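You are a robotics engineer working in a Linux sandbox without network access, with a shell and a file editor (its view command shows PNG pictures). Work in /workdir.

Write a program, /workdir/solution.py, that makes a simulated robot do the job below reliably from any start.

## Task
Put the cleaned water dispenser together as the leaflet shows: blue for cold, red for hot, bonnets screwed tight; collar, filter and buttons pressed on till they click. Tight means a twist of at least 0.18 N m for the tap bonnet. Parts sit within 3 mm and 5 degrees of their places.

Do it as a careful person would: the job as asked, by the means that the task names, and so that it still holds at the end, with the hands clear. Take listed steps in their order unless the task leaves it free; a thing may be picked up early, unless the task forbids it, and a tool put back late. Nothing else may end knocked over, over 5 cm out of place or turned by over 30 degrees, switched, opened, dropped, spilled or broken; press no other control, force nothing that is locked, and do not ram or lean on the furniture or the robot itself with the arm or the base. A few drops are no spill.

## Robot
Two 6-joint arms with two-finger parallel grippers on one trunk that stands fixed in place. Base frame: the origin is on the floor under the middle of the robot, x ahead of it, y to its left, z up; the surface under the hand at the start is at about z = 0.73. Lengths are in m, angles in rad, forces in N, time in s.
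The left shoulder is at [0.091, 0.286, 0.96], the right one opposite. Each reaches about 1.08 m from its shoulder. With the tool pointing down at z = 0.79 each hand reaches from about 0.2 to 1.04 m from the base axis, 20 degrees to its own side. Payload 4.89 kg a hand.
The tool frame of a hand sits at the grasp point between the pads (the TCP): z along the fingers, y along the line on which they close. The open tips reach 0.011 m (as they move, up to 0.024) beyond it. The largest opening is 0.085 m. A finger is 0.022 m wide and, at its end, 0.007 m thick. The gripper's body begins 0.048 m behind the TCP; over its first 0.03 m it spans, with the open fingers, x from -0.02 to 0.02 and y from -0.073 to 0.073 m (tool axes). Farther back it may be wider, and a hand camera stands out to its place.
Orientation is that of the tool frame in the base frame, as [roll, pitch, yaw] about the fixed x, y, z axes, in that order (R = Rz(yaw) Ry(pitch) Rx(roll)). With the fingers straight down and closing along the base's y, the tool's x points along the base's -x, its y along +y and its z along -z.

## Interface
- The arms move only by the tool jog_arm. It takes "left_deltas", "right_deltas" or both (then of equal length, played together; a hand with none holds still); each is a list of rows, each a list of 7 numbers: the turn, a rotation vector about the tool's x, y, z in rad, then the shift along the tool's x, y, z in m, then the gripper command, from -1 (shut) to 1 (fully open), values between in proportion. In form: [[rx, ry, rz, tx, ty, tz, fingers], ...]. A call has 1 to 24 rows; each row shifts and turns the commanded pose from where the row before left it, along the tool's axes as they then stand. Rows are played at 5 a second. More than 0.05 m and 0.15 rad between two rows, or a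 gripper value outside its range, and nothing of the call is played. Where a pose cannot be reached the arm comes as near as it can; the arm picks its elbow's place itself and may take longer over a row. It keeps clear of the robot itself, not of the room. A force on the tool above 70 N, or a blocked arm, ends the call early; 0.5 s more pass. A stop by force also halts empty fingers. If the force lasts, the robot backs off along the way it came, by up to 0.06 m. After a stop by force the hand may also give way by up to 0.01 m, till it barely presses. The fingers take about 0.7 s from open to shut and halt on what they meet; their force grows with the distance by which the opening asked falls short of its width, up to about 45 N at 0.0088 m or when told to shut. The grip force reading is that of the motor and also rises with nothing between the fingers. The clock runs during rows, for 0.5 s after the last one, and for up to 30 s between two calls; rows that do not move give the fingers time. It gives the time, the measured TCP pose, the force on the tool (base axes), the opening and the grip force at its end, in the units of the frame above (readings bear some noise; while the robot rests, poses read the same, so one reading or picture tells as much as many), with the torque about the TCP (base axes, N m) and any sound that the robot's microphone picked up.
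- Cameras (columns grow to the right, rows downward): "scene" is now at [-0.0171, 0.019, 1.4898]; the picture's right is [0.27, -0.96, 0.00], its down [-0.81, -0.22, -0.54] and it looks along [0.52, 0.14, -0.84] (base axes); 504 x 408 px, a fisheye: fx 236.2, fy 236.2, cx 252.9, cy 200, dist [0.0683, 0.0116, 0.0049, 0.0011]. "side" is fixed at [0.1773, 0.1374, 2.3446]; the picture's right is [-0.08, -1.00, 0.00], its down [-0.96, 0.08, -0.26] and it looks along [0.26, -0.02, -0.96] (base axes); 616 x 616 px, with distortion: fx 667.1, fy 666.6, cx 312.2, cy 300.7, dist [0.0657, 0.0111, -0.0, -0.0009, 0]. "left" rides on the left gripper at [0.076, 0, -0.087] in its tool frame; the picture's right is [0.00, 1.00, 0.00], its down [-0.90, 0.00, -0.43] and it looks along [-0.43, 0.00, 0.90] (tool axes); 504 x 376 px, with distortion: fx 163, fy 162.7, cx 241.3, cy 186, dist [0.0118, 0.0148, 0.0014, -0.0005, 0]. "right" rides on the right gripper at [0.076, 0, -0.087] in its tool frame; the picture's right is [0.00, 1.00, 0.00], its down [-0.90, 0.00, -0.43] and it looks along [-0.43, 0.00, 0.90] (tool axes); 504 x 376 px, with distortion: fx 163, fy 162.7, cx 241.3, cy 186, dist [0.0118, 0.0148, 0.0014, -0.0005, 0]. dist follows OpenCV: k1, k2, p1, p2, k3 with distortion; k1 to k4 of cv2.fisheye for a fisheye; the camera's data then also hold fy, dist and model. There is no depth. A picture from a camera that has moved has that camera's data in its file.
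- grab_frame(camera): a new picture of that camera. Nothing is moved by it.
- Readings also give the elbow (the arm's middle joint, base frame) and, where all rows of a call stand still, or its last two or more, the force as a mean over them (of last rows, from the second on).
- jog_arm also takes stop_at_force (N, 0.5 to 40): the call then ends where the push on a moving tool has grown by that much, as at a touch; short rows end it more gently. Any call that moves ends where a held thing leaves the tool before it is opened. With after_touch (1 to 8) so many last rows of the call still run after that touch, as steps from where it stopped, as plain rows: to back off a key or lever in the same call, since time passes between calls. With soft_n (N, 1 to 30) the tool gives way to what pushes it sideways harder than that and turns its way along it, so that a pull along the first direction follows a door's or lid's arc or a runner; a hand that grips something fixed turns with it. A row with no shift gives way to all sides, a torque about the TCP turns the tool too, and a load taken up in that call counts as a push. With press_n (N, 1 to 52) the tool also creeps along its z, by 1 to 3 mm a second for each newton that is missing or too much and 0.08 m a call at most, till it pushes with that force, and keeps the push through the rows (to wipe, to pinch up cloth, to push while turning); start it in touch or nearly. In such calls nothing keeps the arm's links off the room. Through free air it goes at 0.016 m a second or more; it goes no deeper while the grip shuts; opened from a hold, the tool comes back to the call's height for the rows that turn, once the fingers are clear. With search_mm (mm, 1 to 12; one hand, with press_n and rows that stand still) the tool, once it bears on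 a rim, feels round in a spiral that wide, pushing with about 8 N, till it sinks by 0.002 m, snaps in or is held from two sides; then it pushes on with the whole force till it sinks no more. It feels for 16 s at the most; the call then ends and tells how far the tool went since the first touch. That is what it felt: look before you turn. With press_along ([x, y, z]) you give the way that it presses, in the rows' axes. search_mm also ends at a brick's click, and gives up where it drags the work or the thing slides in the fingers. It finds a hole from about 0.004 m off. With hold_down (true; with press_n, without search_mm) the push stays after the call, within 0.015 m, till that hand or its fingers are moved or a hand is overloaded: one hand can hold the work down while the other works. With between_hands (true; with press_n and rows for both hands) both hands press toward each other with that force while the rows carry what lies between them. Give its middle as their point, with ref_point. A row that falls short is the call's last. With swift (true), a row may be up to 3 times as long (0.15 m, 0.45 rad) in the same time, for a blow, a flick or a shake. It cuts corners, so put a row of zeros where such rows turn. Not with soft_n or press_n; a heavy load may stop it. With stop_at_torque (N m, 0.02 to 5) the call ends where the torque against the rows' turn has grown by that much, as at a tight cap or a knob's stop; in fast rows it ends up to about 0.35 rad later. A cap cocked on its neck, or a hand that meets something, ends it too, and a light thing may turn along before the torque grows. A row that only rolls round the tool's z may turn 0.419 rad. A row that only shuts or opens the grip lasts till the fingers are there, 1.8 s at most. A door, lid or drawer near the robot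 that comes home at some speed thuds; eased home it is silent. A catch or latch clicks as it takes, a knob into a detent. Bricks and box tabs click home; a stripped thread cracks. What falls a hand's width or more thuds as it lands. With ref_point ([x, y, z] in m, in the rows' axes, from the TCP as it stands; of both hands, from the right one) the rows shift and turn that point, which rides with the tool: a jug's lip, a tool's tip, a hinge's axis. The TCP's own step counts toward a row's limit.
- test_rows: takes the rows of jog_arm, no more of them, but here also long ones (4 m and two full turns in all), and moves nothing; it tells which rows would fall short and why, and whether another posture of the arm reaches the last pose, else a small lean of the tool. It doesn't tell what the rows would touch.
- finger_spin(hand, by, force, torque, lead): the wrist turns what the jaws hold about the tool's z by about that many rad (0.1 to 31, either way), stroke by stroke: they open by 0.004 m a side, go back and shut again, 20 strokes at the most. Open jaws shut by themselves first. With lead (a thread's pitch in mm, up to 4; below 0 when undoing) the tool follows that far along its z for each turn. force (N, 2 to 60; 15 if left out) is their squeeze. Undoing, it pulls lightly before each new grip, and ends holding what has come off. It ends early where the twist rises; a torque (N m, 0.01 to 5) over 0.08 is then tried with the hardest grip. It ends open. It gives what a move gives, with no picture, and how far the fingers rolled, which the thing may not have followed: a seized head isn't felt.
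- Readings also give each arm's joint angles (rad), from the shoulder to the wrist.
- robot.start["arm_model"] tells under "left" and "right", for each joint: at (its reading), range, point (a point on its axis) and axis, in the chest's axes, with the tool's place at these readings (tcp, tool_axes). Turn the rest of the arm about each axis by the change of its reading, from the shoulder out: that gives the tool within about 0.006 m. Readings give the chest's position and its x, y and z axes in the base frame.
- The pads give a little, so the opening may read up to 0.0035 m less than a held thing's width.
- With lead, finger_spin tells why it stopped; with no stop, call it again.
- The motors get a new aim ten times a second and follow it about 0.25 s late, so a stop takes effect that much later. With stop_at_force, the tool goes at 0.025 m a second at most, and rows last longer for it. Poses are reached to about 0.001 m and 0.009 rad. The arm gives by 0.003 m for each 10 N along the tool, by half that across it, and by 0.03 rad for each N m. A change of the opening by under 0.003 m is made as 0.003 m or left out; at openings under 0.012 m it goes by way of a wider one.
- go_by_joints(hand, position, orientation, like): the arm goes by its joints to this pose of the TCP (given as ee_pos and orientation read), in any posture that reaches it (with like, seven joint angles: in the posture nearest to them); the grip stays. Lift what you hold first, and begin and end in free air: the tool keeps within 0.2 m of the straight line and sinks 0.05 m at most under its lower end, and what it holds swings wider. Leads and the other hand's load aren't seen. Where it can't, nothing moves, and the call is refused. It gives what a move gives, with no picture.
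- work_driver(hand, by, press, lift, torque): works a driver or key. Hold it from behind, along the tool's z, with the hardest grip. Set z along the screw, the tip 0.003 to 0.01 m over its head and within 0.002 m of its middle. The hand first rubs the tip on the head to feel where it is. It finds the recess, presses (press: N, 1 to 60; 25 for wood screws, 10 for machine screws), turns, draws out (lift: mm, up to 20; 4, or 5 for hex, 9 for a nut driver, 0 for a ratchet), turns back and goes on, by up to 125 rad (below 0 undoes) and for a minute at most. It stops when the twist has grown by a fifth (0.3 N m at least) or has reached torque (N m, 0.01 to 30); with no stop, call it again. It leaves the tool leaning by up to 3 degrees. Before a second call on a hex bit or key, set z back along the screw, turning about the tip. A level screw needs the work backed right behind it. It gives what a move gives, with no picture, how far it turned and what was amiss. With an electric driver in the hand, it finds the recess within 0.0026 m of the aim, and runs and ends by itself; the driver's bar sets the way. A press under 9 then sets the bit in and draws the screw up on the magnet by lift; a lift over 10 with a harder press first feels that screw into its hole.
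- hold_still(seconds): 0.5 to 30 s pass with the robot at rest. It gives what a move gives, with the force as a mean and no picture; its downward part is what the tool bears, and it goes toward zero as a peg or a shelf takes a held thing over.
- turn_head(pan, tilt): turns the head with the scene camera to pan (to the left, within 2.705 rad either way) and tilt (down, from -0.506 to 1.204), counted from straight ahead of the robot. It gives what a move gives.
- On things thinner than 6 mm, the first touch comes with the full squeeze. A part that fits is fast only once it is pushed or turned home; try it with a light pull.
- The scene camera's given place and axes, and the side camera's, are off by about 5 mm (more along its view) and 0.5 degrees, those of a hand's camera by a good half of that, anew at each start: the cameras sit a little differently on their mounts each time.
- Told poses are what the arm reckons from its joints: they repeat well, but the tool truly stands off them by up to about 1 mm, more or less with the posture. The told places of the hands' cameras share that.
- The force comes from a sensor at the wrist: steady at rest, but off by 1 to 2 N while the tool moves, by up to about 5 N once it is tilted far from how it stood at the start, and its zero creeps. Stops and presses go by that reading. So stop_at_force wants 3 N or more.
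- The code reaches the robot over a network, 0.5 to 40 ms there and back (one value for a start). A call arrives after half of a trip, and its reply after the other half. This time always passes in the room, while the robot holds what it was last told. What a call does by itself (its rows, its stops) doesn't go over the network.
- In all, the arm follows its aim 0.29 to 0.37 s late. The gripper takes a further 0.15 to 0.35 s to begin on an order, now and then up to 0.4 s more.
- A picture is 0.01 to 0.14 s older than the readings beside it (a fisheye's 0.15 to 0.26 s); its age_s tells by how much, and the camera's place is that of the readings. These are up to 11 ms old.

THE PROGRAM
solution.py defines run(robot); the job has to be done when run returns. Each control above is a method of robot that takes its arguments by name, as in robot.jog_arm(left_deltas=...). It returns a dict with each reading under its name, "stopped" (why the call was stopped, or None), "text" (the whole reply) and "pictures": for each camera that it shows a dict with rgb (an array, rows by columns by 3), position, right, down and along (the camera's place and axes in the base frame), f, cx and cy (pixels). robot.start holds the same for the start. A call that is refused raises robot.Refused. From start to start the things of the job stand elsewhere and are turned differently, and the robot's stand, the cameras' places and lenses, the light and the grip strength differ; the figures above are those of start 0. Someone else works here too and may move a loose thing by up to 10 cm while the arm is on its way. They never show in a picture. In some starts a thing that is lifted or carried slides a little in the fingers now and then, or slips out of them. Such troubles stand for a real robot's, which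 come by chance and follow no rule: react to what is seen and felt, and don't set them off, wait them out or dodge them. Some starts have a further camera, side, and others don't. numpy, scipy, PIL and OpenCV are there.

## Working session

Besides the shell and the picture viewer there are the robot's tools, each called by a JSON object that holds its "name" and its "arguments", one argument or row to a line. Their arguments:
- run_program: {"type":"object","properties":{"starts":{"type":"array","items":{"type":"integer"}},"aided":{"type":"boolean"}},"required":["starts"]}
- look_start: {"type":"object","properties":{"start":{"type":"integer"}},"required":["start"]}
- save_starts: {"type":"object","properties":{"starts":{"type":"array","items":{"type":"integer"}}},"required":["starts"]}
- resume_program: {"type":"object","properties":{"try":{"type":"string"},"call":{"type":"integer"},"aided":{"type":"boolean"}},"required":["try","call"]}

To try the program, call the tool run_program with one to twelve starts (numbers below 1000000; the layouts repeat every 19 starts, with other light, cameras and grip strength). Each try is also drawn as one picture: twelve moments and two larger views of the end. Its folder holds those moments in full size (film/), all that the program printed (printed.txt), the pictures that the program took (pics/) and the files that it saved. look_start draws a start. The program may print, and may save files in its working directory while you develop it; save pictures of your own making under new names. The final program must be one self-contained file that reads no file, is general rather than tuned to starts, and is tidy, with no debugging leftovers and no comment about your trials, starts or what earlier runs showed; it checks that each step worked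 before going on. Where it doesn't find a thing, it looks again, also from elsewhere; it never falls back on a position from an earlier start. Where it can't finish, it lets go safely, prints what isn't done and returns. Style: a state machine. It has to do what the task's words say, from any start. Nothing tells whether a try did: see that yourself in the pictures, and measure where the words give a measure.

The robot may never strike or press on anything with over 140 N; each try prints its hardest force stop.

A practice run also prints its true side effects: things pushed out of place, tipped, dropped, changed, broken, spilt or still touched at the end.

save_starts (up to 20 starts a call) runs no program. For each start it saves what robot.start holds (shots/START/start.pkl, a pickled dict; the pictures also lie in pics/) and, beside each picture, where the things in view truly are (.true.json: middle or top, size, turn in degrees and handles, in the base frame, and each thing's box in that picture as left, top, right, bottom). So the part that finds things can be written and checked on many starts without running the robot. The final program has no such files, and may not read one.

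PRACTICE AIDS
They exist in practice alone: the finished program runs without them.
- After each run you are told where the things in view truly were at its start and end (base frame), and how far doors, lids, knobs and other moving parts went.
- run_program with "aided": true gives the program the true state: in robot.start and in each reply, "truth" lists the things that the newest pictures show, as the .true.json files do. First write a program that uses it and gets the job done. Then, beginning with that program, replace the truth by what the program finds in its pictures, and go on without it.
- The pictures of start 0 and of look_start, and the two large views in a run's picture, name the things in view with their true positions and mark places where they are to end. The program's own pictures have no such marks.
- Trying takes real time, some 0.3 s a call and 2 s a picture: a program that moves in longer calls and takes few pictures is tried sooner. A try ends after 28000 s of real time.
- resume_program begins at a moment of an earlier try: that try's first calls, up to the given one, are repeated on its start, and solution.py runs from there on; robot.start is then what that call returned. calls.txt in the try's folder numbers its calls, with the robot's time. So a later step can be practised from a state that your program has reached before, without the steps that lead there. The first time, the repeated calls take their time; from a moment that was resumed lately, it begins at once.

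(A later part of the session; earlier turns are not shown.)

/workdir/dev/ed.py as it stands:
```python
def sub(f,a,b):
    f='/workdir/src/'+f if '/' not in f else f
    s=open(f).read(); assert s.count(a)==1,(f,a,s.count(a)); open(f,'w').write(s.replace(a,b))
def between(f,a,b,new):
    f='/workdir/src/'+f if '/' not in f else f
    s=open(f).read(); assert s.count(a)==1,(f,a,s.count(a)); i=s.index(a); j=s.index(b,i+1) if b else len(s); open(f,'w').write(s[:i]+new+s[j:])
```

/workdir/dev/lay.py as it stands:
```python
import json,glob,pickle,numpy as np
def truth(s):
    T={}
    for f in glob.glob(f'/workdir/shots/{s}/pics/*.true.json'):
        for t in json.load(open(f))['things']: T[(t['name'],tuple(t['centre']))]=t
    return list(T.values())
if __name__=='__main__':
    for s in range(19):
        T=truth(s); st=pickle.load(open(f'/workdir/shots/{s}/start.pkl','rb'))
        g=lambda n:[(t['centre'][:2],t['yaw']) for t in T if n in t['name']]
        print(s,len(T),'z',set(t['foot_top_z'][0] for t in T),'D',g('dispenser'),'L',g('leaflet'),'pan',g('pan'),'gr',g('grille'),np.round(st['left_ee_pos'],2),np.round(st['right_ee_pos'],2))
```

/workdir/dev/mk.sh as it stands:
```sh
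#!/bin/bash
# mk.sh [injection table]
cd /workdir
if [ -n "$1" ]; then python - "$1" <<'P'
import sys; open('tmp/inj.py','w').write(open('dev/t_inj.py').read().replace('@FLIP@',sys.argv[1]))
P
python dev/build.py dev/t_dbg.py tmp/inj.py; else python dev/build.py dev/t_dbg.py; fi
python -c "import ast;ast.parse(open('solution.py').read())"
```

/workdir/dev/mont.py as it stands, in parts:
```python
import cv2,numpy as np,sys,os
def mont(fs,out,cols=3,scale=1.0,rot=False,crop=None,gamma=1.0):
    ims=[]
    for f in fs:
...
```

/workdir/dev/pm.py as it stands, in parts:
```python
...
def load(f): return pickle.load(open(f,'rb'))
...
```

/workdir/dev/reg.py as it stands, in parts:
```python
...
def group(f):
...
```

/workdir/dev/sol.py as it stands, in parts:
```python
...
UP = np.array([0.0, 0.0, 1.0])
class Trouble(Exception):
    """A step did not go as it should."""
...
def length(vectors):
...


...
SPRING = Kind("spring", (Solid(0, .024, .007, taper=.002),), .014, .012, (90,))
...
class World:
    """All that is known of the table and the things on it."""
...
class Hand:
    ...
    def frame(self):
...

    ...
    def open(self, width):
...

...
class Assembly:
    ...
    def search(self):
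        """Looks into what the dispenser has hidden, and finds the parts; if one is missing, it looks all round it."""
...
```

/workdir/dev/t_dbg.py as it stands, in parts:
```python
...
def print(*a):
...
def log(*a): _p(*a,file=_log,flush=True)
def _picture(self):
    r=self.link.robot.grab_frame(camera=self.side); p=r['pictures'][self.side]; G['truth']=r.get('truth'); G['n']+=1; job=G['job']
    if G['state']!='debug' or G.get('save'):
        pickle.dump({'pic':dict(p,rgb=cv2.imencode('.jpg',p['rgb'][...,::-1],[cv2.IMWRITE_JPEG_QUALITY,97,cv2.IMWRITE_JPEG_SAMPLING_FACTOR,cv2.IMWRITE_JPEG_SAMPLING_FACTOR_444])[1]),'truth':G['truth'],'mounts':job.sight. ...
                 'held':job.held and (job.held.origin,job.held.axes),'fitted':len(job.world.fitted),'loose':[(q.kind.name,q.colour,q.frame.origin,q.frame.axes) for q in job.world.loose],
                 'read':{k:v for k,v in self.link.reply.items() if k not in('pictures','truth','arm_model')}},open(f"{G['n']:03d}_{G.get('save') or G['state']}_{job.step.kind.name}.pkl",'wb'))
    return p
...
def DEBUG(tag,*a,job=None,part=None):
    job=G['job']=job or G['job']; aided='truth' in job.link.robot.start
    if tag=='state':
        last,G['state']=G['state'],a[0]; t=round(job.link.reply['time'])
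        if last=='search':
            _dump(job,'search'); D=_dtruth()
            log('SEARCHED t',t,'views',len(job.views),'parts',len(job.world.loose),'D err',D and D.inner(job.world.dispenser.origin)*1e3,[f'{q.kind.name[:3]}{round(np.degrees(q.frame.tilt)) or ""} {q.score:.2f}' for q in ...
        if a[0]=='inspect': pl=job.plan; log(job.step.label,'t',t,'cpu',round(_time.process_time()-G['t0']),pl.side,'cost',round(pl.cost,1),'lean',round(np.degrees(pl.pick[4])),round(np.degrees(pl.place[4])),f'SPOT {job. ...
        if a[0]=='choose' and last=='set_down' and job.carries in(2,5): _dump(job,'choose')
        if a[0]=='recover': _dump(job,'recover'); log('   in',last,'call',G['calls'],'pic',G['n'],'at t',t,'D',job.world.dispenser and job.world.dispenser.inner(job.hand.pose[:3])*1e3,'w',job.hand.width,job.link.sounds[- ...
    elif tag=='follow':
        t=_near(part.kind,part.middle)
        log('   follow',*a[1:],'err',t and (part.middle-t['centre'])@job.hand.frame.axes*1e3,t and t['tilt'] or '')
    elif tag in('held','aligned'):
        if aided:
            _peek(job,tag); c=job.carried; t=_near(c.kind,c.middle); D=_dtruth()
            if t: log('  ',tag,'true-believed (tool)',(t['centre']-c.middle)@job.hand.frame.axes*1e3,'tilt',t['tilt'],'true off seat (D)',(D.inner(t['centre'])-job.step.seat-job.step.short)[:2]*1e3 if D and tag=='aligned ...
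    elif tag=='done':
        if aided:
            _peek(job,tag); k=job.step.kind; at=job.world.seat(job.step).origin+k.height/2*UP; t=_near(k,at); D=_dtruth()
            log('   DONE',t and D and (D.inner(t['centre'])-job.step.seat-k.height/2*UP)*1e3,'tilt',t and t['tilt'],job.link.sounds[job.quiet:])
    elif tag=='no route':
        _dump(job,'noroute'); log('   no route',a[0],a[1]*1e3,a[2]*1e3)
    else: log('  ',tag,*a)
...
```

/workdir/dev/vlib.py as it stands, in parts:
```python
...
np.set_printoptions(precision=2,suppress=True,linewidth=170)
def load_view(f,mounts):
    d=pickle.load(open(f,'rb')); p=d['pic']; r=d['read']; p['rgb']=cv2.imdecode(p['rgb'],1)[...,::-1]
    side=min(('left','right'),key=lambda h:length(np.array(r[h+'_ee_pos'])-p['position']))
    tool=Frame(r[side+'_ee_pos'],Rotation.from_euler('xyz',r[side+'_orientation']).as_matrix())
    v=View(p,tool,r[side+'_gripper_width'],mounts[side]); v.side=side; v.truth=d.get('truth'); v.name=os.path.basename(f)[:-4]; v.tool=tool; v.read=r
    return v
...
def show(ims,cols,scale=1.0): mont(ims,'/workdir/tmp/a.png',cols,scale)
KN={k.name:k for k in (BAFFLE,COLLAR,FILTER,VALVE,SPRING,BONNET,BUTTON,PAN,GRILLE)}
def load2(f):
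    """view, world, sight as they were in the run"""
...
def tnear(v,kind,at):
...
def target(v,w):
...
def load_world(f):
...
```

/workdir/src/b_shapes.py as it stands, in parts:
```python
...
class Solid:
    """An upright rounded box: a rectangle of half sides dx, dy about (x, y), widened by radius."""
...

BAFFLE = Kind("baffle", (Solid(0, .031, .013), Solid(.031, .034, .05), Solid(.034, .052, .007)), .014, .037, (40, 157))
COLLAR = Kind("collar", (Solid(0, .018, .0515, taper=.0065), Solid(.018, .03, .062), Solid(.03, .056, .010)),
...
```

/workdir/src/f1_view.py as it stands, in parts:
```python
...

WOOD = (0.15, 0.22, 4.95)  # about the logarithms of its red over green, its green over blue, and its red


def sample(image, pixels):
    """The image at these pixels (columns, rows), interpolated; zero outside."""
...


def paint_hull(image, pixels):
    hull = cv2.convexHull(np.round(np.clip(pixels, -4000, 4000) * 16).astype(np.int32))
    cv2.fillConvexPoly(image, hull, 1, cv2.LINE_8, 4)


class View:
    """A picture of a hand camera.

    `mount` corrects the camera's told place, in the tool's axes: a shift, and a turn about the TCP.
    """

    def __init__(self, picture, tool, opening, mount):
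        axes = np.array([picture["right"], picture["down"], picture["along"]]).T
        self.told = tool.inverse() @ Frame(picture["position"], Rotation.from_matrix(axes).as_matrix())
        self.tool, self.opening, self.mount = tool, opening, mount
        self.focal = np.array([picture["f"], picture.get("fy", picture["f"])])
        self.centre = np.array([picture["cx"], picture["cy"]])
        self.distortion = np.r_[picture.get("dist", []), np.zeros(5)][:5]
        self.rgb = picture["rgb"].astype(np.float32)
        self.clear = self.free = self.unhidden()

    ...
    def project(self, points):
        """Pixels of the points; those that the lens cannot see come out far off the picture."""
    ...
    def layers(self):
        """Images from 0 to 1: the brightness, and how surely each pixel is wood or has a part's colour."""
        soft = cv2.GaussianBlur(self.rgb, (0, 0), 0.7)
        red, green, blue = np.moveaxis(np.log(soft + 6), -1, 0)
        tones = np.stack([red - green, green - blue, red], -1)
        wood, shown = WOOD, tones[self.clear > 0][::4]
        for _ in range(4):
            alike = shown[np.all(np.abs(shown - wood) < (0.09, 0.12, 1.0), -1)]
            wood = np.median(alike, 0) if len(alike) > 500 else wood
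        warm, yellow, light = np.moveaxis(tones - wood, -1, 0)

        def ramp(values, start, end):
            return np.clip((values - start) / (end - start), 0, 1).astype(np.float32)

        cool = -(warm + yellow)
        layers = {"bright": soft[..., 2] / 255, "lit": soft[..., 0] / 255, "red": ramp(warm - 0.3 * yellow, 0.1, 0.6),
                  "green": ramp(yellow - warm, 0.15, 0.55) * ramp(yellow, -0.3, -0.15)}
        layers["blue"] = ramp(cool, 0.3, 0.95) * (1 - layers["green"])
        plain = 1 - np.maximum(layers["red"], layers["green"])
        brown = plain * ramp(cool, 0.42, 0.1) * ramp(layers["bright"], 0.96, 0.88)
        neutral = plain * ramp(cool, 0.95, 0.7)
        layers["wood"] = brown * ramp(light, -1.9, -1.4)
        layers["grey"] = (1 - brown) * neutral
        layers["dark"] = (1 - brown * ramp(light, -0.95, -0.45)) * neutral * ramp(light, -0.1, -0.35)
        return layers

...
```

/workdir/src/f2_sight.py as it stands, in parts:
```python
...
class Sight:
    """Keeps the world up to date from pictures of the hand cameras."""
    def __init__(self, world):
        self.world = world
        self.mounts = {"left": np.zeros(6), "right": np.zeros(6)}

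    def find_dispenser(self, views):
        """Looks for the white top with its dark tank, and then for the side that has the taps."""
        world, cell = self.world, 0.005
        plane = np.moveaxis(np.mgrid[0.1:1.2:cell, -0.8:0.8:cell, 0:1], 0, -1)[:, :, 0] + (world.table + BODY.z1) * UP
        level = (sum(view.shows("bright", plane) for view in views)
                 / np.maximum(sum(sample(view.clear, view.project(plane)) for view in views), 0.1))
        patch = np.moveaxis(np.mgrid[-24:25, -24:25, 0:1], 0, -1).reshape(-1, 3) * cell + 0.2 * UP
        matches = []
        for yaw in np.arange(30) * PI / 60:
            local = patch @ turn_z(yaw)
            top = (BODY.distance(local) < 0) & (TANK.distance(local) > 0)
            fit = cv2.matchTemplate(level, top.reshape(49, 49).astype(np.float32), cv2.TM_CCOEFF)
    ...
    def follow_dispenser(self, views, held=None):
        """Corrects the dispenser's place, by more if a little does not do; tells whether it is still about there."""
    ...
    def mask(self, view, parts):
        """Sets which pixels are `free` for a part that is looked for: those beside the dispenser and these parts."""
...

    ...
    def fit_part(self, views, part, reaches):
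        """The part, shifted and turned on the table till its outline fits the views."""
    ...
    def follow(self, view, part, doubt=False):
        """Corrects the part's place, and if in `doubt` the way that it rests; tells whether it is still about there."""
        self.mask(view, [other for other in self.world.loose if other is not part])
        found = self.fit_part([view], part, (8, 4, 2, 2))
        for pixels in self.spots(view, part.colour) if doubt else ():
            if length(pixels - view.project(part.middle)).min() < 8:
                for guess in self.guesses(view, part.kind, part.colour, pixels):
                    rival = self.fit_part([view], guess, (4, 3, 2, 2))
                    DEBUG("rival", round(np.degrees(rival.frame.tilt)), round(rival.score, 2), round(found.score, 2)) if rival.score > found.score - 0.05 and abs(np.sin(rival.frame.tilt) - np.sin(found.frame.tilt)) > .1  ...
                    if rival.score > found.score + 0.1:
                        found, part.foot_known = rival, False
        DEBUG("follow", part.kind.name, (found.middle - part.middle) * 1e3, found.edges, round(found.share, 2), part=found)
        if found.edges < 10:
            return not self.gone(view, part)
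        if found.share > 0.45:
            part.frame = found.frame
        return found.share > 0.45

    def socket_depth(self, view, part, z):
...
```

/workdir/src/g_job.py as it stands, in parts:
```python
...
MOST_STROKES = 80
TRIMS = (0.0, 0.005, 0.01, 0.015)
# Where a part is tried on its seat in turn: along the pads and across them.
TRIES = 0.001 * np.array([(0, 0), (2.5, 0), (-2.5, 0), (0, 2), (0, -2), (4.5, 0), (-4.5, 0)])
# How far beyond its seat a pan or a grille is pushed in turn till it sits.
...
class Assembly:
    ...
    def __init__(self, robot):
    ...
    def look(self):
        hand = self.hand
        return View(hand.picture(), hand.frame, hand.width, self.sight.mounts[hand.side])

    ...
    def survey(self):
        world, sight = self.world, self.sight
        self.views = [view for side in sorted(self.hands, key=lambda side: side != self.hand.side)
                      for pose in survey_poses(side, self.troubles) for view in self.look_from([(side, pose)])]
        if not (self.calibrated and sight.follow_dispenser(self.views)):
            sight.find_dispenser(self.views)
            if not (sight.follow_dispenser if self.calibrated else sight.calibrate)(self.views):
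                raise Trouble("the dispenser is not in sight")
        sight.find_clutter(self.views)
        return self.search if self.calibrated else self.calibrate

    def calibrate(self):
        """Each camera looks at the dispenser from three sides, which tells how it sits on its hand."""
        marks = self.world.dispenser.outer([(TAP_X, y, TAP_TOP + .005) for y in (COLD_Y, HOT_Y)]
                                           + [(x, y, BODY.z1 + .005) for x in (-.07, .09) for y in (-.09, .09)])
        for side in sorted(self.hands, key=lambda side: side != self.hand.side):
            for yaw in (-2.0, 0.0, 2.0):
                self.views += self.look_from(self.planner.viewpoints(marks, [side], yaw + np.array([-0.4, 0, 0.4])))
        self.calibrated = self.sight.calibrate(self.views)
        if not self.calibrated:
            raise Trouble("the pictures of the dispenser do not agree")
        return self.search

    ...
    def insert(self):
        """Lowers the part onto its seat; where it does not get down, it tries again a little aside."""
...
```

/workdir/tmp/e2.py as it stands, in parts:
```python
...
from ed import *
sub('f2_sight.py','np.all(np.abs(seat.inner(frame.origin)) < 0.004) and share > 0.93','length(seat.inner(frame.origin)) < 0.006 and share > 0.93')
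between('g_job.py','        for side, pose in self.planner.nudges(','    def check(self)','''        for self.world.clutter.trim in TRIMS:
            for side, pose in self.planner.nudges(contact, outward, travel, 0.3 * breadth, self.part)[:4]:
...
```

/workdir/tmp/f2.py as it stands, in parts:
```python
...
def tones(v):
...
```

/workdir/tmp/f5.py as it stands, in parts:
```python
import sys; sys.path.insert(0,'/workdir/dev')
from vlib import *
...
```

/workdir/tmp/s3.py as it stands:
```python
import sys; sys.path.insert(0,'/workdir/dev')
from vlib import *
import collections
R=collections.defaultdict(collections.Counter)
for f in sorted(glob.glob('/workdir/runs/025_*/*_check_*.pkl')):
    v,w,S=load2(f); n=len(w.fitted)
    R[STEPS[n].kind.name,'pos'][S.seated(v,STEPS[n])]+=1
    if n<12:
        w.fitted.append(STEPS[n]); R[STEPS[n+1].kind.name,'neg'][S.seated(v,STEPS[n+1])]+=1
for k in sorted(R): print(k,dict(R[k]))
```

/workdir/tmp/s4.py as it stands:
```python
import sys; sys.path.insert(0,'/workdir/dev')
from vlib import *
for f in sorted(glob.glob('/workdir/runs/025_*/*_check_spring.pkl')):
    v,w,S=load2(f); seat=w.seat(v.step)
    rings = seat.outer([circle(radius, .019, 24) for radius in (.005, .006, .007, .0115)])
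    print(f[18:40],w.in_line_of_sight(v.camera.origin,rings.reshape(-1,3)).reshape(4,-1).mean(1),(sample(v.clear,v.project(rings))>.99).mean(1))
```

```bash
cd /workdir; export OMP_NUM_THREADS=1 OPENBLAS_NUM_THREADS=1; cat > tmp/e3.py <<'E'
import sys; sys.path.insert(0,'/workdir/dev')
from ed import *
sub('f1_view.py','''WOOD = (0.15, 0.22, 4.95)  # about the logarithms of its red over green, its green over blue, and its red


''','')
sub('f1_view.py','''def paint_hull(''','''def tones(rgb):
    """The logarithms of red over green, of green over blue, and of red."""
    red, green, blue = np.moveaxis(np.log(rgb + 6), -1, 0)
    return np.stack([red - green, green - blue, red], -1)


def commonest(shown, guess):
    """Of the tones shown, the one that is most common near the guess."""
    for _ in range(4):
        alike = shown[np.all(np.abs(shown - guess) < (0.09, 0.12, 1.0), -1)]
        guess = np.median(alike, 0) if len(alike) > 500 else guess
    return guess


def paint_hull(''')
sub('f1_view.py','''a shift, and a turn about the TCP.
''','''a shift, and a turn about the TCP.
    `wood` is about the tone in which this camera shows the table.
''')
sub('f1_view.py','def __init__(self, picture, tool, opening, mount):','def __init__(self, picture, tool, opening, mount, wood):')
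sub('f1_view.py','self.tool, self.opening, self.mount = tool, opening, mount','self.tool, self.opening, self.mount, self.wood = tool, opening, mount, wood')
between('f1_view.py','        red, green, blue = np.moveaxis(np.log(soft + 6)','\n        def ramp','''        shown = tones(soft)
        warm, yellow, light = np.moveaxis(shown - commonest(shown[self.clear > 0][::4], self.wood), -1, 0)
''')
sub('f2_sight.py','''        self.mounts = {"left": np.zeros(6), "right": np.zeros(6)}
''','''        self.mounts = {"left": np.zeros(6), "right": np.zeros(6)}
        self.woods = {"left": np.zeros(3), "right": np.zeros(3)}

    def find_wood(self, views):
        """Most of what lies at the table's height is wood, and the rest is cooler; that tells each camera's colours."""
        plane = np.mgrid[.4:.9:.01, -.55:.55:.01, 0:1].reshape(3, -1).T + self.world.table * UP
        for wood in self.woods.values():
            shown = [tones(sample(view.rgb, pixels))[sample(view.clear, pixels) > 0.99]
                     for view in views if view.wood is wood for pixels in [view.project(plane)]]
            if not shown:
                raise Trouble("a camera has not seen the table")
            wood[:] = commonest(np.vstack(shown), np.quantile(np.vstack(shown), 0.7, axis=0))
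''')
sub('g_job.py','self.sight.mounts[hand.side])','self.sight.mounts[hand.side], self.sight.woods[hand.side])')
sub('g_job.py','''        if not (self.calibrated and sight.follow_dispenser(self.views)):''','''        if not self.calibrated:
            sight.find_wood(self.views)
        if not (self.calibrated and sight.follow_dispenser(self.views)):''')
sub('/workdir/dev/t_dbg.py',"'mounts':job.sight.mounts,","'mounts':job.sight.mounts,'woods':job.sight.woods,")
sub('/workdir/dev/t_dbg.py',"for s,m in job.sight.mounts.items()})","for s,m in job.sight.mounts.items()},[w*100 for w in job.sight.woods.values()])")
sub('/workdir/dev/vlib.py',"def load_view(f,mounts):","""_W={}
def woods(f):
    d=os.path.dirname(f)
    if d not in _W:
        S=Sight(World(.73,None)); _W[d]=S.woods; S.find_wood([load_view(g,S.mounts) for g in sorted(glob.glob(d+'/*_survey_*.pkl'))[:12]])
    return _W[d]
def load_view(f,mounts):""")
sub('/workdir/dev/vlib.py',"mounts[side]); v.side","mounts[side],woods(f)[side]); v.side")
E
python tmp/e3.py; dev/mk.sh; cat > tmp/f6.py <<'E'
import sys; sys.path.insert(0,'/workdir/dev')
from vlib import *
import collections
R=collections.defaultdict(list); D=[]
for f in sorted(glob.glob('/workdir/runs/02[56]_*/*_inspect_*.pkl')+glob.glob('/workdir/runs/02[56]_*/*_grasp_*.pkl')):
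    v,w,S=load2(f)
    try: p=target(v,w)
    except ValueError: continue
    t=tnear(v,p.kind,p.middle); sh=tones(cv2.GaussianBlur(v.rgb,(0,0),.7)); D.append((commonest(sh[v.clear>0][::4],v.wood)-v.wood,f))
    if not t or length(p.middle-t['centre'])>.008 or length(p.middle-v.tool.origin)>.11: continue
    S.mask(v,[o for o in w.loose if o is not p]); q=S.fit_part([v],p,(8,4,2,2))
    if q.edges>=10: R[p.kind.name].append((q.share,*((q.middle-t['centre'])@v.tool.axes*1e3)[:2]))
    if q.share<.55 and q.edges>=10: print(f[14:],q.edges,round(q.share,2),t['tilt'],round(np.degrees(p.frame.tilt)))
for k,x in R.items():
    x=np.array(x); print(k,len(x),'share min',np.sort(x[:,0])[:4],'med',np.median(x[:,0]).round(2),'err mean',x[:,1:3].mean(0),'sd',x[:,1:3].std(0),'max',np.abs(x[:,1:3]).max(0))
D.sort(key=lambda d:d[0][0]+d[0][1]); [print(d[0],d[1][14:]) for d in D[:6]+D[-3:]]
E
python tmp/f6.py
```

```text
025_start118/069_inspect_spring.pkl 22 0.36 0 90
025_start118/071_grasp_spring.pkl 21 0.52 0 0
025_start140/096_grasp_spring.pkl 29 0.52 90 90
025_start147/121_inspect_spring.pkl 17 0.47 90 0
026_start156/067_grasp_spring.pkl 21 0.43 0 0
baffle 58 share min [0.98 0.99 0.99 1.  ] med 1.0 err mean [1.01 0.19] sd [0.67 0.61] max [3.34 2.58]
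collar 54 share min [0.86 0.93 0.94 0.94] med 1.0 err mean [ 1.09 -0.06] sd [0.65 0.54] max [2.18 1.59]
filter 74 share min [0.82 0.82 0.88 0.9 ] med 1.0 err mean [-0.17 -0.2 ] sd [1.07 0.7 ] max [2.41 1.86]
valve 124 share min [0.73 0.74 0.74 0.74] med 0.93 err mean [-0.66 -0.35] sd [0.77 0.68] max [2.6  2.93]
spring 125 share min [0.36 0.43 0.47 0.52] med 0.78 err mean [-0.34 -0.07] sd [1.27 1.15] max [5.95 5.06]
bonnet 170 share min [0.74 0.79 0.79 0.81] med 0.96 err mean [ 0.6  -0.16] sd [1.01 0.68] max [3.48 3.38]
button 104 share min [0.68 0.73 0.77 0.81] med 0.96 err mean [-0.09 -0.09] sd [0.81 0.68] max [2.61 2.18]
pan 53 share min [0.56 0.57 0.59 0.6 ] med 0.98 err mean [0.81 0.11] sd [1.32 1.71] max [4.45 4.47]
grille 58 share min [0.75 0.88 0.88 0.89] med 1.0 err mean [-0.   -0.07] sd [1.08 0.87] max [6.96 1.98]
[-0.02 -0.03  0.04] 026_start159/107_inspect_grille.pkl
[-0.02 -0.03  0.08] 025_start140/139_grasp_button.pkl
[-0.01 -0.03 -0.07] 025_start135/129_inspect_button.pkl
[-0.01 -0.02  0.12] 025_start140/138_inspect_button.pkl
[-0.02 -0.02  0.09] 026_start156/063_inspect_spring.pkl
[-0.02 -0.02 -0.18] 025_start147/234_grasp_grille.pkl
[ 0.02  0.04 -0.19] 026_start155/100_inspect_pan.pkl
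[ 0.03  0.04 -0.16] 026_start153/128_inspect_pan.pkl
[ 0.03  0.04 -0.27] 026_start153/129_grasp_pan.pkl
```

```bash
cd /workdir; export OMP_NUM_THREADS=1 OPENBLAS_NUM_THREADS=1; cat > tmp/e4.py <<'E'
import sys; sys.path.insert(0,'/workdir/dev')
from ed import *
sub('f2_sight.py','''        if found.share > 0.45:
            part.frame = found.frame
        return found.share > 0.45
''','''        there = found.share > (0.3 if part.kind is SPRING else 0.45)
        part.frame = found.frame if there else part.frame
        return there
''')
E
python tmp/e4.py; dev/mk.sh; cd dev; time timeout 570 python reg.py '026_start1[56]*'
```

```text
026_start152_018 ghost 432 []
026_start152_031 ghost 432 []
026_start153_018 ghost 856 []
026_start153_031 ghost 3478 []
026_start153_049 ghost 4097 []
026_start158_041 ghost 10006 []
026_start158_092 ghost 9946 []
026_start158_126 ghost 10043 []
026_start158_164 ghost 10063 []
026_start159_018 ghost 192 []
026_start160_018 ghost 891 []
026_start160_046 ghost 972 []
026_start161_018 ghost 1456 []
026_start163_018 ghost 322 []
24 searches; err mean 1.48 max 6.2 ghost,occ [ 2222.12 23611.08] {'pan': (np.float64(0.82), np.float64(0.87)), 'collar': (np.float64(0.56), np.float64(0.86)), 'button': (np.float64(0.6), np.float64(0.77)), 'baffle': (np.float64(0.68), np.float64(0.82)), 'bonnet': (np.float64(0.46), np.float64(0.74)), 'grille': (np.float64(0.73), np.float64(0.79)), 'filter': (np.float64(0.64), np.float64(0.76)), 'valve': (np.float64(0.33), np.float64(0.57)), 'spring': (np.float64(0.27), np.float64(0.45))}
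real	1m40.180s
user	3m8.146s
sys	0m5.714s
```

```bash
cd /workdir; export OMP_NUM_THREADS=1 OPENBLAS_NUM_THREADS=1; python tmp/s3.py; sed 's/025_/026_/' tmp/s3.py > tmp/s4.py; python tmp/s4.py; grep -h -B3 -A6 "aside" logs/02[56]_*.txt | grep -E "baffle t|aside|aligned|down" | head -70
```

```text
('baffle', 'pos') {True: 11, False: 1}
('bonnet', 'neg') {True: 12, False: 9}
('bonnet', 'pos') {True: 18}
('button', 'neg') {False: 6, True: 9, None: 1}
('button', 'pos') {True: 16}
('collar', 'neg') {False: 12}
('collar', 'pos') {True: 12}
('filter', 'neg') {False: 12}
('filter', 'pos') {True: 11, None: 3}
('grille', 'neg') {False: 36}
('grille', 'pos') {True: 8}
('pan', 'neg') {False: 8}
('pan', 'pos') {False: 28, True: 8}
('spring', 'neg') {False: 21, None: 4}
('spring', 'pos') {True: 24}
('valve', 'neg') {False: 23, None: 3}
('valve', 'pos') {True: 24}
('baffle', 'pos') {True: 12}
('bonnet', 'neg') {True: 13, False: 10, None: 1}
('bonnet', 'pos') {True: 24}
('button', 'neg') {False: 12, True: 12}
('button', 'pos') {True: 24}
('collar', 'neg') {False: 12}
('collar', 'pos') {True: 12}
('filter', 'neg') {False: 12}
('filter', 'pos') {True: 12, None: 4}
('grille', 'neg') {False: 18}
('grille', 'pos') {True: 11, False: 4, None: 1}
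('pan', 'neg') {False: 12}
('pan', 'pos') {True: 10, False: 8}
('spring', 'neg') {False: 23, None: 1}
('spring', 'pos') {True: 24}
('valve', 'neg') {False: 23, True: 1, None: 4}
('valve', 'pos') {True: 24}
   down 15.6 [-0.6 -0.1  2. ]
   down 15.4 [-0.9 -0.4  2.2]
   aside [2.5 0. ]
   down 15.3 [-0.4 -0.5  2.3]
   down 15.5 [-0.7 -0.3  3.1]
   aside [-2.5  0. ]
   down -0.1 [0.1 0.7 1.1]
   down 35.0 [-0.3  1.3  1.7]
   down 34.9 [-0.3  0.5  1.7]
   aside [2.5 0. ]
   down 34.9 [-1.1  0.8  1.4]
   down 34.7 [0.  1.  1.4]
   aside [-2.5  0. ]
   down 0.3 [-0.4  1.5  0.2]
   down 10.7 [ 0.5 -0.3  0.9]
   down 10.9 [ 0.8 -1.   1.1]
   aside [2.5 0. ]
   down 30.6 [ 0.4 -0.8  0.9]
   down 30.8 [1.  0.2 1.3]
   aside [-2.5  0. ]
   down 30.8 [ 0.6 -0.7  0. ]
   down 30.9 [0.6 0.2 1.4]
   aside [0. 2.]
   down 10.7 [0.9 0.1 1.5]
   down 10.7 [-0.4 -0.1  1.7]
   aside [ 0. -2.]
   down 30.7 [0.4 0.2 0.8]
   down 30.6 [0.6 0.6 1.7]
   aside [4.5 0. ]
   down 30.5 [1.4 0.5 1.3]
   down 30.9 [ 0.9 -0.1 -0.2]
   aside [-4.5  0. ]
   down 30.6 [ 1.8 -0.1  0.5]
   down 30.6 [1.  0.2 1.4]
   down 2.1 [ 0.9  0.3 -0.1]
   down 2.2 [0.5 0.1 0.3]
   aside [2.5 0. ]
   down 9.5 [ 0.5  0.  -0.7]
   down 1.9 [ 0.3 -0.1  0.6]
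   aligned true-believed (tool) [-0.8 -0.1 -0.3] tilt 1 true off seat (D) [-2.  1.]
   down 43.6 [-0.6  0.5 -0.7]
   aside [2.5 0. ]
   down 45.1 [-0.6  0.1  0. ]
   aside [-2.5  0. ]
   down -0.2 [-0.2  0.3  0.6]
   down 34.8 [-0.5  0.1  1.4]
   down 33.4 [-0.6  0.2  0. ]
   aside [2.5 0. ]
   down 21.6 [0.  0.1 0.4]
   down -0.4 [-0.4  0.2  0.5]
   down 35.1 [ 1.3 -0.6  0.3]
   down 34.8 [ 1.8 -1.  -0.1]
   aside [2.5 0. ]
   down -1.5 [ 1.1 -0.7 -0.8]
   aligned true-believed (tool) [-0.6  1.3 -0.3] tilt 0 true off seat (D) [-1. -1.]
   down 26.0 [ 0.1  1.4 -0.4]
   aside [2.5 0. ]
   down 46.1 [ 0.4  0.9 -0.3]
   aside [-2.5  0. ]
   down 0.9 [0.7 0.3 1.1]
   aligned true-believed (tool) [-1.2  0.3 -0.6] tilt 0 true off seat (D) [-2.  2.]
   down 44.9 [ 0.  -0.6  0. ]
   aside [2.5 0. ]
   down 45.6 [ 0.2 -0.7  1.2]
   aside [-2.5  0. ]
   down 11.9 [-0.2 -0.6 -0.1]
   down 0.0 [ 0.1 -0.1  0.9]
   aligned true-believed (tool) [-1.2  0.1 -0.5] tilt 0 true off seat (D) [-2.  2.]
   down 45.5 [0.3 0.1 0.2]
   aside [2.5 0. ]
```

```bash
cd /workdir; export OMP_NUM_THREADS=1 OPENBLAS_NUM_THREADS=1; cat > tmp/c1.py <<'E'
import sys; sys.path.insert(0,'/workdir/dev')
from vlib import *
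ims=[]
for pat in ('026_start158/world_041*','026_start153/world_049*','026_start161/world_018*','026_start157/world_018*'):
    f=glob.glob('/workdir/runs/'+pat)[0]; w,P,d=load_world(f); h=(w.clutter.field<0).sum(2)
    im=cv2.applyColorMap(np.uint8(np.clip(h*9,0,255)),cv2.COLORMAP_JET); im[w.clutter.tabletop==0]//=2; ims.append(cv2.resize(im[::-1,::-1],None,fx=3,fy=3,interpolation=0))
    names={t['name']:t['centre'] for g in sorted(glob.glob(os.path.dirname(f)+'/*_survey_*.pkl'))[:12] for t in pickle.load(open(g,'rb'))['truth'] if t['name'].split()[-1] not in KN}; print(pat,names)
show(ims,2)
E
python tmp/c1.py; grep -h -A14 "drip pan t" logs/026_*.txt | grep -E "pan t|seated|nudged|slid|DONE" | head -70
```

```text
026_start158/world_041* {'leaflet': [0.875, 0.186, 0.863], 'desk water dispenser': [0.57, -0.1, 0.837], 'pack of surface wipes': [0.95, -0.58, 0.756]}
026_start153/world_049* {'leaflet': [0.844, 0.389, 0.863], 'desk water dispenser': [0.57, 0.05, 0.837], 'pack of surface wipes': [0.95, -0.43, 0.756]}
026_start161/world_018* {'leaflet': [0.832, 0.481, 0.863], 'desk water dispenser': [0.57, 0.1, 0.837], 'pack of surface wipes': [0.95, -0.38, 0.756]}
026_start157/world_018* {'pack of surface wipes': [0.35, 0.38, 0.756], 'leaflet': [0.409, -0.428, 0.863], 'desk water dispenser': [0.73, -0.1, 0.837]}
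drip pan t 1191 cpu 52 left cost 0.7 lean -40 -40 
   slid [145.3   1.5   4.9] [-2.3  1.2  0.5]
   DONE [-1. -0.  0.] tilt 0 []
   seated [ 1.8 -0.8  0. ] 120 0.97
drip pan t 1329 cpu 63 left cost 1.3 lean -45 -45 
   slid [144.5  -4.8   5.2] [-4.1 -1.4  1.7]
   DONE [-1. -1.  0.] tilt 0 []
   seated [-1.5  0.6  0. ] 109 0.99
drip pan t 1147 cpu 50 left cost 1.4 lean 65 65 
   slid [144.3   2.6   4.9] [-4.4 -0.1  2. ]
   DONE [-1.   1.3  0. ] tilt 0 []
   seated [-1.5  1.1  0. ] 117 0.98
drip pan t 1313 cpu 39 right cost 2.4 lean -35 -35 
   slid [143.7   2.9   5. ] [ 3.4  2.  -0.3]
   DONE [-1. -1.  0.] tilt 0 []
   seated [-1.3  0.2  0. ] 91 0.95
drip pan t 1302 cpu 36 right cost 0.4 lean 0 0 SPOT pan [ 83.4 -33.2] tilt 0 -> [55. 25.] tilt 0 w 58
drip pan t 1362 cpu 46 left cost 1.2 lean 55 55 
   slid [143.4   2.6   5.5] [ 1.8 -1.1 -1.6]
   DONE [0.  0.7 0. ] tilt 0 []
   seated [-1.2  1.5  0. ] 62 0.97
drip pan t 1550 cpu 58 right cost 0.9 lean -35 -35 
   slid [145.4  -2.7   5.2] [ 0.4 -0.8  1.3]
   DONE [ 0.3 -1.   0. ] tilt 0 []
   seated [-0.7 -0.4  0. ] 106 0.92
drip pan t 1357 cpu 63 right cost 0.6 lean -45 -45 
   slid [143.5  -7.4   4.6] [-0.6 -0.9 -1.5]
   DONE [-1. -1.  0.] tilt 0 []
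   seated [-2.2  1.3  0. ] 81 0.94
   seated [-2.6  0.9  0. ] 77 1.0
   nudged (0, 1, 0) 0.0015 right False [-70.  60.]
drip pan t 1097 cpu 39 left cost 0.7 lean -40 -40 
   slid [145.6   2.8   4.9] [-0.7 -0.2 -3.7]
   DONE [0.  0.7 0. ] tilt 0 []
   seated [-0.4  0.3  0. ] 118 0.99
drip pan t 1223 cpu 47 left cost 2.1 lean -35 -35 
   slid [146.8  -2.5   4.3] [-0.5  0.  -0.3]
   DONE [ 1. -1.  0.] tilt 0 []
   seated [ 3.8 -1.1  0. ] 118 0.78
   seated [ 3.9 -0.3  0. ] 117 0.7
   nudged (0, 1, 0) 0.0015 left False [ 30. -35.]
drip pan t 1077 cpu 41 left cost 1.4 lean -40 -40 
   slid [145.5   3.6   5. ] [-0.4  0.5  1.2]
   DONE [-1. -0.  0.] tilt 0 []
   seated [ 2.4 -0.3  0. ] 119 0.96
   seated [2.7 0.5 0. ] 117 0.97
   nudged (0, 1, 0) 0.0015 left False [ 30. -35.]
drip pan t 1058 cpu 39 right cost 0.8 lean -40 -40 
   slid [144.8   0.    4.7] [-0.7 -0.8  2.8]
   DONE [ 0. -0.  0.] tilt 0 []
   seated [-0.3 -0.5  0. ] 121 0.98
drip pan t 1071 cpu 39 left cost 0.6 lean 55 55 
   slid [144.5  -3.5   4.8] [ 0.3 -0.9 -0.9]
   DONE [-1. -0.  0.] tilt 0 []
   seated [-0.6 -0.5  0. ] 117 0.98
```

View /workdir/tmp/a.png

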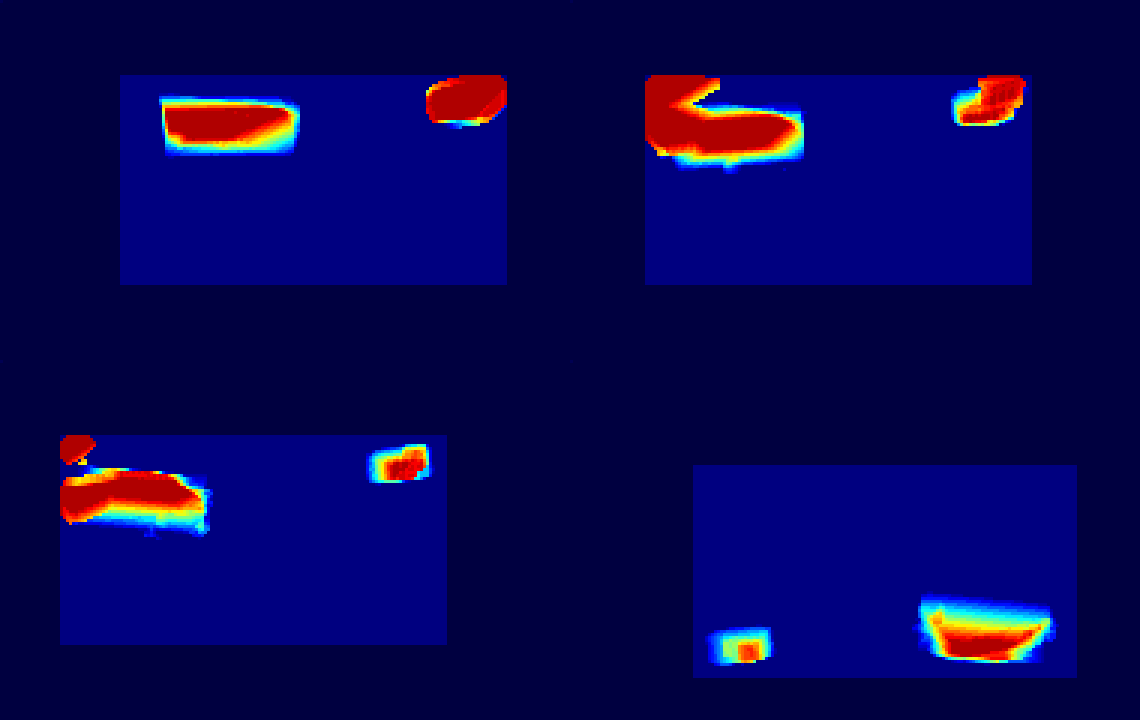

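```bash
cd /workdir; export OMP_NUM_THREADS=1 OPENBLAS_NUM_THREADS=1; cat dev/bias.py; python dev/bias.py 02[56] 2>&1 | tail -20
```

```text
from vlib import *
import collections
R=collections.defaultdict(list)
for d in sorted(glob.glob('/workdir/runs/025_*')):
    for f in sorted(glob.glob(d+'/*_grasp_*.pkl')+glob.glob(d+'/*_inspect_*.pkl')):
        v,w,S=load2(f)
        if v.step.kind.oblong: continue
        p=target(v,w); t=tnear(v,p.kind,p.middle)
        if not t or t['tilt'] or p.frame.tilt>.1 or length(p.middle-t['centre'])>.01 or v.tool.axes[2,2]>-.97: continue
        S.mask(v,[q for q in w.loose if q is not p]); q=S.fit_part([v],p,(8,4,2,2))
        # residuals by direction, free scale
        R[p.kind.name,f.split('_')[-2]].append([*((q.middle-t['centre'])@v.tool.axes*1e3)[:2],q.share,int(d[-3:])*2+(v.side=='left')])
allv=np.vstack([np.array(a) for k,a in R.items() if k[1]=='grasp']); off={h:np.median(allv[allv[:,3]==h,:2],0) for h in np.unique(allv[:,3])}
for k,a in sorted(R.items()):
    a=np.array(a); b=a[:,:2]-[off.get(h,(0,0)) for h in a[:,3]]; print(k,len(a),a[:,:3].mean(0),a[:,:2].std(0),'| minus hand offset',b.mean(0),b.std(0))
print(np.array(list(off.values())).T)
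('baffle', 'grasp') 15 [0.99 0.06 1.  ] [0.47 0.43] | minus hand offset [0.81 0.09] [0.58 0.38]
('baffle', 'inspect') 15 [0.82 0.02 1.  ] [0.41 0.45] | minus hand offset [0.64 0.05] [0.51 0.39]
('bonnet', 'grasp') 47 [ 0.99 -0.12  0.9 ] [0.7 0.7] | minus hand offset [0.15 0.02] [0.53 0.68]
('bonnet', 'inspect') 47 [ 0.95 -0.23  0.98] [0.69 0.72] | minus hand offset [ 0.11 -0.08] [0.49 0.68]
('button', 'grasp') 18 [ 0.52 -0.03  0.97] [0.58 0.56] | minus hand offset [ 0.16 -0.11] [0.58 0.44]
('button', 'inspect') 18 [ 0.04 -0.11  0.95] [0.59 0.58] | minus hand offset [-0.32 -0.19] [0.59 0.41]
('collar', 'grasp') 14 [ 1.2  -0.01  0.97] [0.59 0.58] | minus hand offset [ 0.44 -0.  ] [0.72 0.35]
('collar', 'inspect') 14 [ 1.19 -0.01  0.99] [0.55 0.6 ] | minus hand offset [0.43 0.  ] [0.72 0.33]
('filter', 'grasp') 12 [ 0.45 -0.02  0.99] [0.62 0.66] | minus hand offset [0.2  0.01] [0.49 0.44]
('filter', 'inspect') 12 [ 0.03 -0.1   0.99] [0.63 0.68] | minus hand offset [-0.23 -0.06] [0.56 0.49]
('spring', 'grasp') 22 [-0.31  0.14  0.76] [1.05 0.91] | minus hand offset [-0.52  0.14] [0.7  0.67]
('spring', 'inspect') 23 [-0.04  0.07  0.83] [1.03 0.72] | minus hand offset [-0.35  0.01] [0.81 0.59]
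('valve', 'grasp') 25 [-0.74 -0.25  0.85] [0.6  0.51] | minus hand offset [-0.95 -0.25] [0.51 0.48]
('valve', 'inspect') 25 [-0.56 -0.33  0.94] [0.58 0.48] | minus hand offset [-0.77 -0.33] [0.6  0.46]
[[ 0.24 -0.19  0.7   2.55  0.47  0.61  1.34 -0.02  0.01  1.26  1.16  0.18 -0.05  0.08  0.06  0.84  0.06  0.72 -0.26 -0.05 -0.22  0.06  1.18 -0.18]
 [ 0.37 -0.27  0.1   1.33  0.01 -0.1   0.15  0.16 -0.41 -0.09  0.16 -0.1  -0.17 -0.06 -0.18 -0.6  -0.67  0.02 -0.04 -0.13  0.46  0.19 -0.26  0.44]]
```

```bash
cd /workdir; export OMP_NUM_THREADS=1 OPENBLAS_NUM_THREADS=1; cat > tmp/e5.py <<'E'
import sys; sys.path.insert(0,'/workdir/dev')
from ed import *
sub('b_shapes.py','(Solid(0, .031, .013), Solid(.031, .034, .05), Solid(.034, .052, .007))','(Solid(0, .03, .013), Solid(.03, .033, .05), Solid(.033, .052, .007))')
sub('g_job.py','[(0, 0), (2.5, 0), (-2.5, 0), (0, 2), (0, -2), (4.5, 0), (-4.5, 0)]','[(0, 0), (-2.5, 0), (2.5, 0), (0, 2), (0, -2), (-4.5, 0), (4.5, 0)]')
E
python tmp/e5.py; dev/mk.sh; cd dev; sed -i 's/025_\*/02[56]_*/' bias.py; python bias.py | head -14; grep -h -A6 "^baffle t" ../logs/02[56]_*.txt | grep -E "aligned|down" | head -60
```

```text
('baffle', 'grasp') 29 [0.53 0.14 1.  ] [0.5  0.39] | minus hand offset [0.42 0.1 ] [0.42 0.33]
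('baffle', 'inspect') 29 [0.49 0.08 1.  ] [0.46 0.45] | minus hand offset [0.38 0.03] [0.38 0.33]
('bonnet', 'grasp') 69 [ 0.81 -0.03  0.9 ] [0.79 0.65] | minus hand offset [0.14 0.07] [0.49 0.6 ]
('bonnet', 'inspect') 69 [ 0.83 -0.14  0.98] [0.72 0.68] | minus hand offset [ 0.17 -0.04] [0.47 0.61]
('button', 'grasp') 36 [ 0.25 -0.04  0.97] [0.68 0.62] | minus hand offset [ 0.06 -0.08] [0.58 0.5 ]
('button', 'inspect') 36 [-0.12 -0.13  0.95] [0.65 0.65] | minus hand offset [-0.3  -0.17] [0.56 0.5 ]
('collar', 'grasp') 27 [ 1.1  -0.04  0.98] [0.67 0.52] | minus hand offset [ 0.53 -0.07] [0.66 0.3 ]
('collar', 'inspect') 27 [ 1.07 -0.08  1.  ] [0.63 0.57] | minus hand offset [ 0.5 -0.1] [0.65 0.32]
('filter', 'grasp') 22 [0.53 0.09 0.99] [0.63 0.56] | minus hand offset [0.21 0.09] [0.46 0.43]
('filter', 'inspect') 22 [ 0.14 -0.    1.  ] [0.66 0.61] | minus hand offset [-0.17 -0.  ] [0.54 0.49]
('spring', 'grasp') 42 [-0.41  0.14  0.77] [0.94 0.83] | minus hand offset [-0.47  0.13] [0.75 0.58]
('spring', 'inspect') 45 [-0.22  0.09  0.83] [0.95 0.78] | minus hand offset [-0.39  0.03] [0.85 0.59]
('valve', 'grasp') 44 [-0.78 -0.27  0.87] [0.71 0.53] | minus hand offset [-0.92 -0.25] [0.61 0.45]
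('valve', 'inspect') 44 [-0.6  -0.35  0.95] [0.65 0.51] | minus hand offset [-0.74 -0.33] [0.61 0.44]
   aligned true-believed (tool) [-0.8  0.4 -0.4] tilt 0 true off seat (D) [-2.  0.]
   down 45.1 [-0.6  0.1 -0.3]
   aligned true-believed (tool) [-0.4  0.3 -0.1] tilt 1 true off seat (D) [ 0. -2.]
   down 0.6 [-1.   2.6  1.2]
   aligned true-believed (tool) [-0.7  0.7 -0.2] tilt 1 true off seat (D) [-1.  0.]
   aligned true-believed (tool) [-1.8  0.5 -0.5] tilt 1 true off seat (D) [-2.  0.]
   down 0.0 [-0.4  0.3  1.4]
   aligned true-believed (tool) [-1.5 -0.2 -0.4] tilt 0 true off seat (D) [-1. -1.]
   down -0.3 [ 1.  -0.5  0.7]
   aligned true-believed (tool) [-1.4 -0.2  0.8] tilt 0 true off seat (D) [-2.  0.]
   down 46.1 [0.  0.4 0. ]
   aligned true-believed (tool) [-0.9 -0.1  0.5] tilt 0 true off seat (D) [-2.  0.]
   down 0.3 [ 0.  -0.3  0. ]
   aligned true-believed (tool) [-1.7 -0.6  0.2] tilt 0 true off seat (D) [-3.  0.]
   down 44.0 [0.  0.4 0.5]
   aligned true-believed (tool) [-0.6  0.4  0. ] tilt 0 true off seat (D) [-1.  0.]
   down 10.6 [-0.1  1.  -0.4]
   aligned true-believed (tool) [-1.5  0.5  0. ] tilt 0 true off seat (D) [-2.  0.]
   down -0.1 [-0.7  0.5  0.7]
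   aligned true-believed (tool) [ 0.2 -0.3  0.3] tilt 1 true off seat (D) [-1.  0.]
   down -0.1 [-0.3 -0.2  0. ]
   aligned true-believed (tool) [-0.4 -0.5 -0.3] tilt 0 true off seat (D) [-1.  0.]
   down 0.2 [ 0.5 -0.7  0.5]
   aligned true-believed (tool) [-0.9 -0.2 -0.3] tilt 0 true off seat (D) [-1.  1.]
   down 0.0 [-0.3 -0.5  0.6]
   aligned true-believed (tool) [-0.8 -0.1 -0.3] tilt 1 true off seat (D) [-2.  1.]
   down 43.6 [-0.6  0.5 -0.7]
   aligned true-believed (tool) [-0.4  0.7 -0.4] tilt 0 true off seat (D) [-1.  0.]
   down -0.3 [-0.2  0.1  0.6]
   aligned true-believed (tool) [-0.5 -0.3  0.4] tilt 0 true off seat (D) [-1.  0.]
   down 0.0 [ 0.1 -0.2  1. ]
   aligned true-believed (tool) [-1.6  0.4  0.1] tilt 0 true off seat (D) [-2. -1.]
   down 0.0 [0.8 0.2 0.7]
   aligned true-believed (tool) [-0.6  1.3 -0.3] tilt 0 true off seat (D) [-1. -1.]
   down 26.0 [ 0.1  1.4 -0.4]
   aligned true-believed (tool) [-1.2  0.3 -0.6] tilt 0 true off seat (D) [-2.  2.]
   down 44.9 [ 0.  -0.6  0. ]
   aligned true-believed (tool) [-1.2  0.1 -0.5] tilt 0 true off seat (D) [-2.  2.]
   down 45.5 [0.3 0.1 0.2]
   aligned true-believed (tool) [-0.9 -0.5  0.6] tilt 0 true off seat (D) [-1.  0.]
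   down -0.1 [ 0.3 -0.1  0.6]
   aligned true-believed (tool) [-0.4  0.3 -0.2] tilt 0 true off seat (D) [1. 0.]
   down -0.1 [-0.1 -0.7  1.1]
   aligned true-believed (tool) [-1.   0.4 -0. ] tilt 0 true off seat (D) [-1. -1.]
   down -0.1 [ 0.3 -0.1  0.9]
   aligned true-believed (tool) [ 0.4  1.4 -0.6] tilt 0 true off seat (D) [-0. -1.]
   down -0.1 [ 0.1 -0.2  0.9]
   aligned true-believed (tool) [-0.9  0.3  0. ] tilt 0 true off seat (D) [0. 0.]
   down -0.2 [ 0.  -0.3  0.7]
   aligned true-believed (tool) [-1.2  0.6 -0.3] tilt 0 true off seat (D) [-1.  0.]
   down -0.1 [0.2 0.3 0.8]
```

```bash
cd /workdir; python - <<'E'
import glob,re,collections,numpy as np
R=collections.defaultdict(list); A=collections.defaultdict(list)
for f in sorted(glob.glob('logs/02[56]_*.txt')):
    cur=None
    for l in open(f):
        m=re.match(r'^([a-z ]+) t \d+ cpu',l)
        if m: cur=m.group(1)
        m=re.match(r'\s+DONE \[(.*?)\] tilt (\d+)',l)
        if m and int(m.group(2))<4: R[cur].append([float(x) for x in m.group(1).split()])
        m=re.search(r'aligned.*true off seat \(D\) \[(.*?)\]',l)
        if m: A[cur].append([float(x) for x in m.group(1).split()])
np.set_printoptions(precision=1,suppress=True)
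for k in R:
    r=np.array(R[k]); r=r[np.abs(r).max(1)<8]; a=np.array(A[k]); a=a[np.abs(a).max(1)<8]
    print(k,len(r),'done',r.mean(0) if len(r) else '',r.std(0) if len(r) else '','aligned',a.mean(0),a.std(0))
E
```

```text
baffle 23 done [-0.6  0.   0. ] [0.6 0.5 0. ] aligned [-1.2 -0. ] [0.8 0.9]
collar 24 done [0. 0. 0.] [0. 0. 0.] aligned [-0.9  0. ] [0.9 0.5]
filter 24 done [0. 0. 0.] [0. 0. 0.] aligned [-0.4 -0.1] [1.  0.6]
cold valve 24 done [ 0.1 -0.1  0. ] [0.7 0.4 0. ] aligned [0.5 0.1] [1.  0.9]
hot valve 24 done [ 0.1 -0.2  0. ] [0.4 0.5 0. ] aligned [0.3 0. ] [1.1 1.1]
cold spring 24 done [ 0.3 -0.1  0. ] [0.8 0.9 0. ] aligned [ 0.2 -0.2] [0.9 0.8]
hot spring 22 done [-0.  -0.1  0. ] [0.6 0.8 0. ] aligned [-0.2 -0. ] [1.3 1. ]
cold bonnet 22 done [-0.1  0.1  0.5] [0.2 0.5 0. ] aligned [-0.5  0.2] [1.1 0.8]
hot bonnet 20 done [ 0.  -0.   0.5] [0.4 0.5 0. ] aligned [-0.4  0.3] [1.  1.2]
cold button 20 done [ 0.  -0.2  0. ] [0.6 0.7 0. ] aligned [-0.5  0. ] [1.8 1.2]
hot button 20 done [-0.1 -0.1  0. ] [0.5 0.9 0. ] aligned [-0.8  0.2] [1.1 1. ]
drip pan 37 done [-0.8  0.5  0. ] [0.5 1.1 0. ] aligned [-0.4  0.2] [0.7 2.9]
grille 19 done [-0.7  0.4 -0.5] [0.5 1.5 0. ] aligned [-0.1  0. ] [1.9 1.7]
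```

```bash
cd /workdir; sed -i 's/^TRIMS = (0.0, 0.005, 0.01, 0.015)/TRIMS = (0.0, 0.005, 0.01, 0.015, 0.02)/' src/g_job.py; dev/mk.sh; cp -r src bak/src_v7; rm -rf runs/025_*/*_done_*.pkl runs/025_*/*_held_*.pkl runs/025_*/*_aligned_*.pkl runs/025_*/film; du -sh runs/* | sort -h | tail -5; du -sh .
```

```text
20M	runs/025_start114
20M	runs/025_start147
22M	runs/025_start148
22M	runs/026_start158
35M	runs/025_start122
615M	.
```

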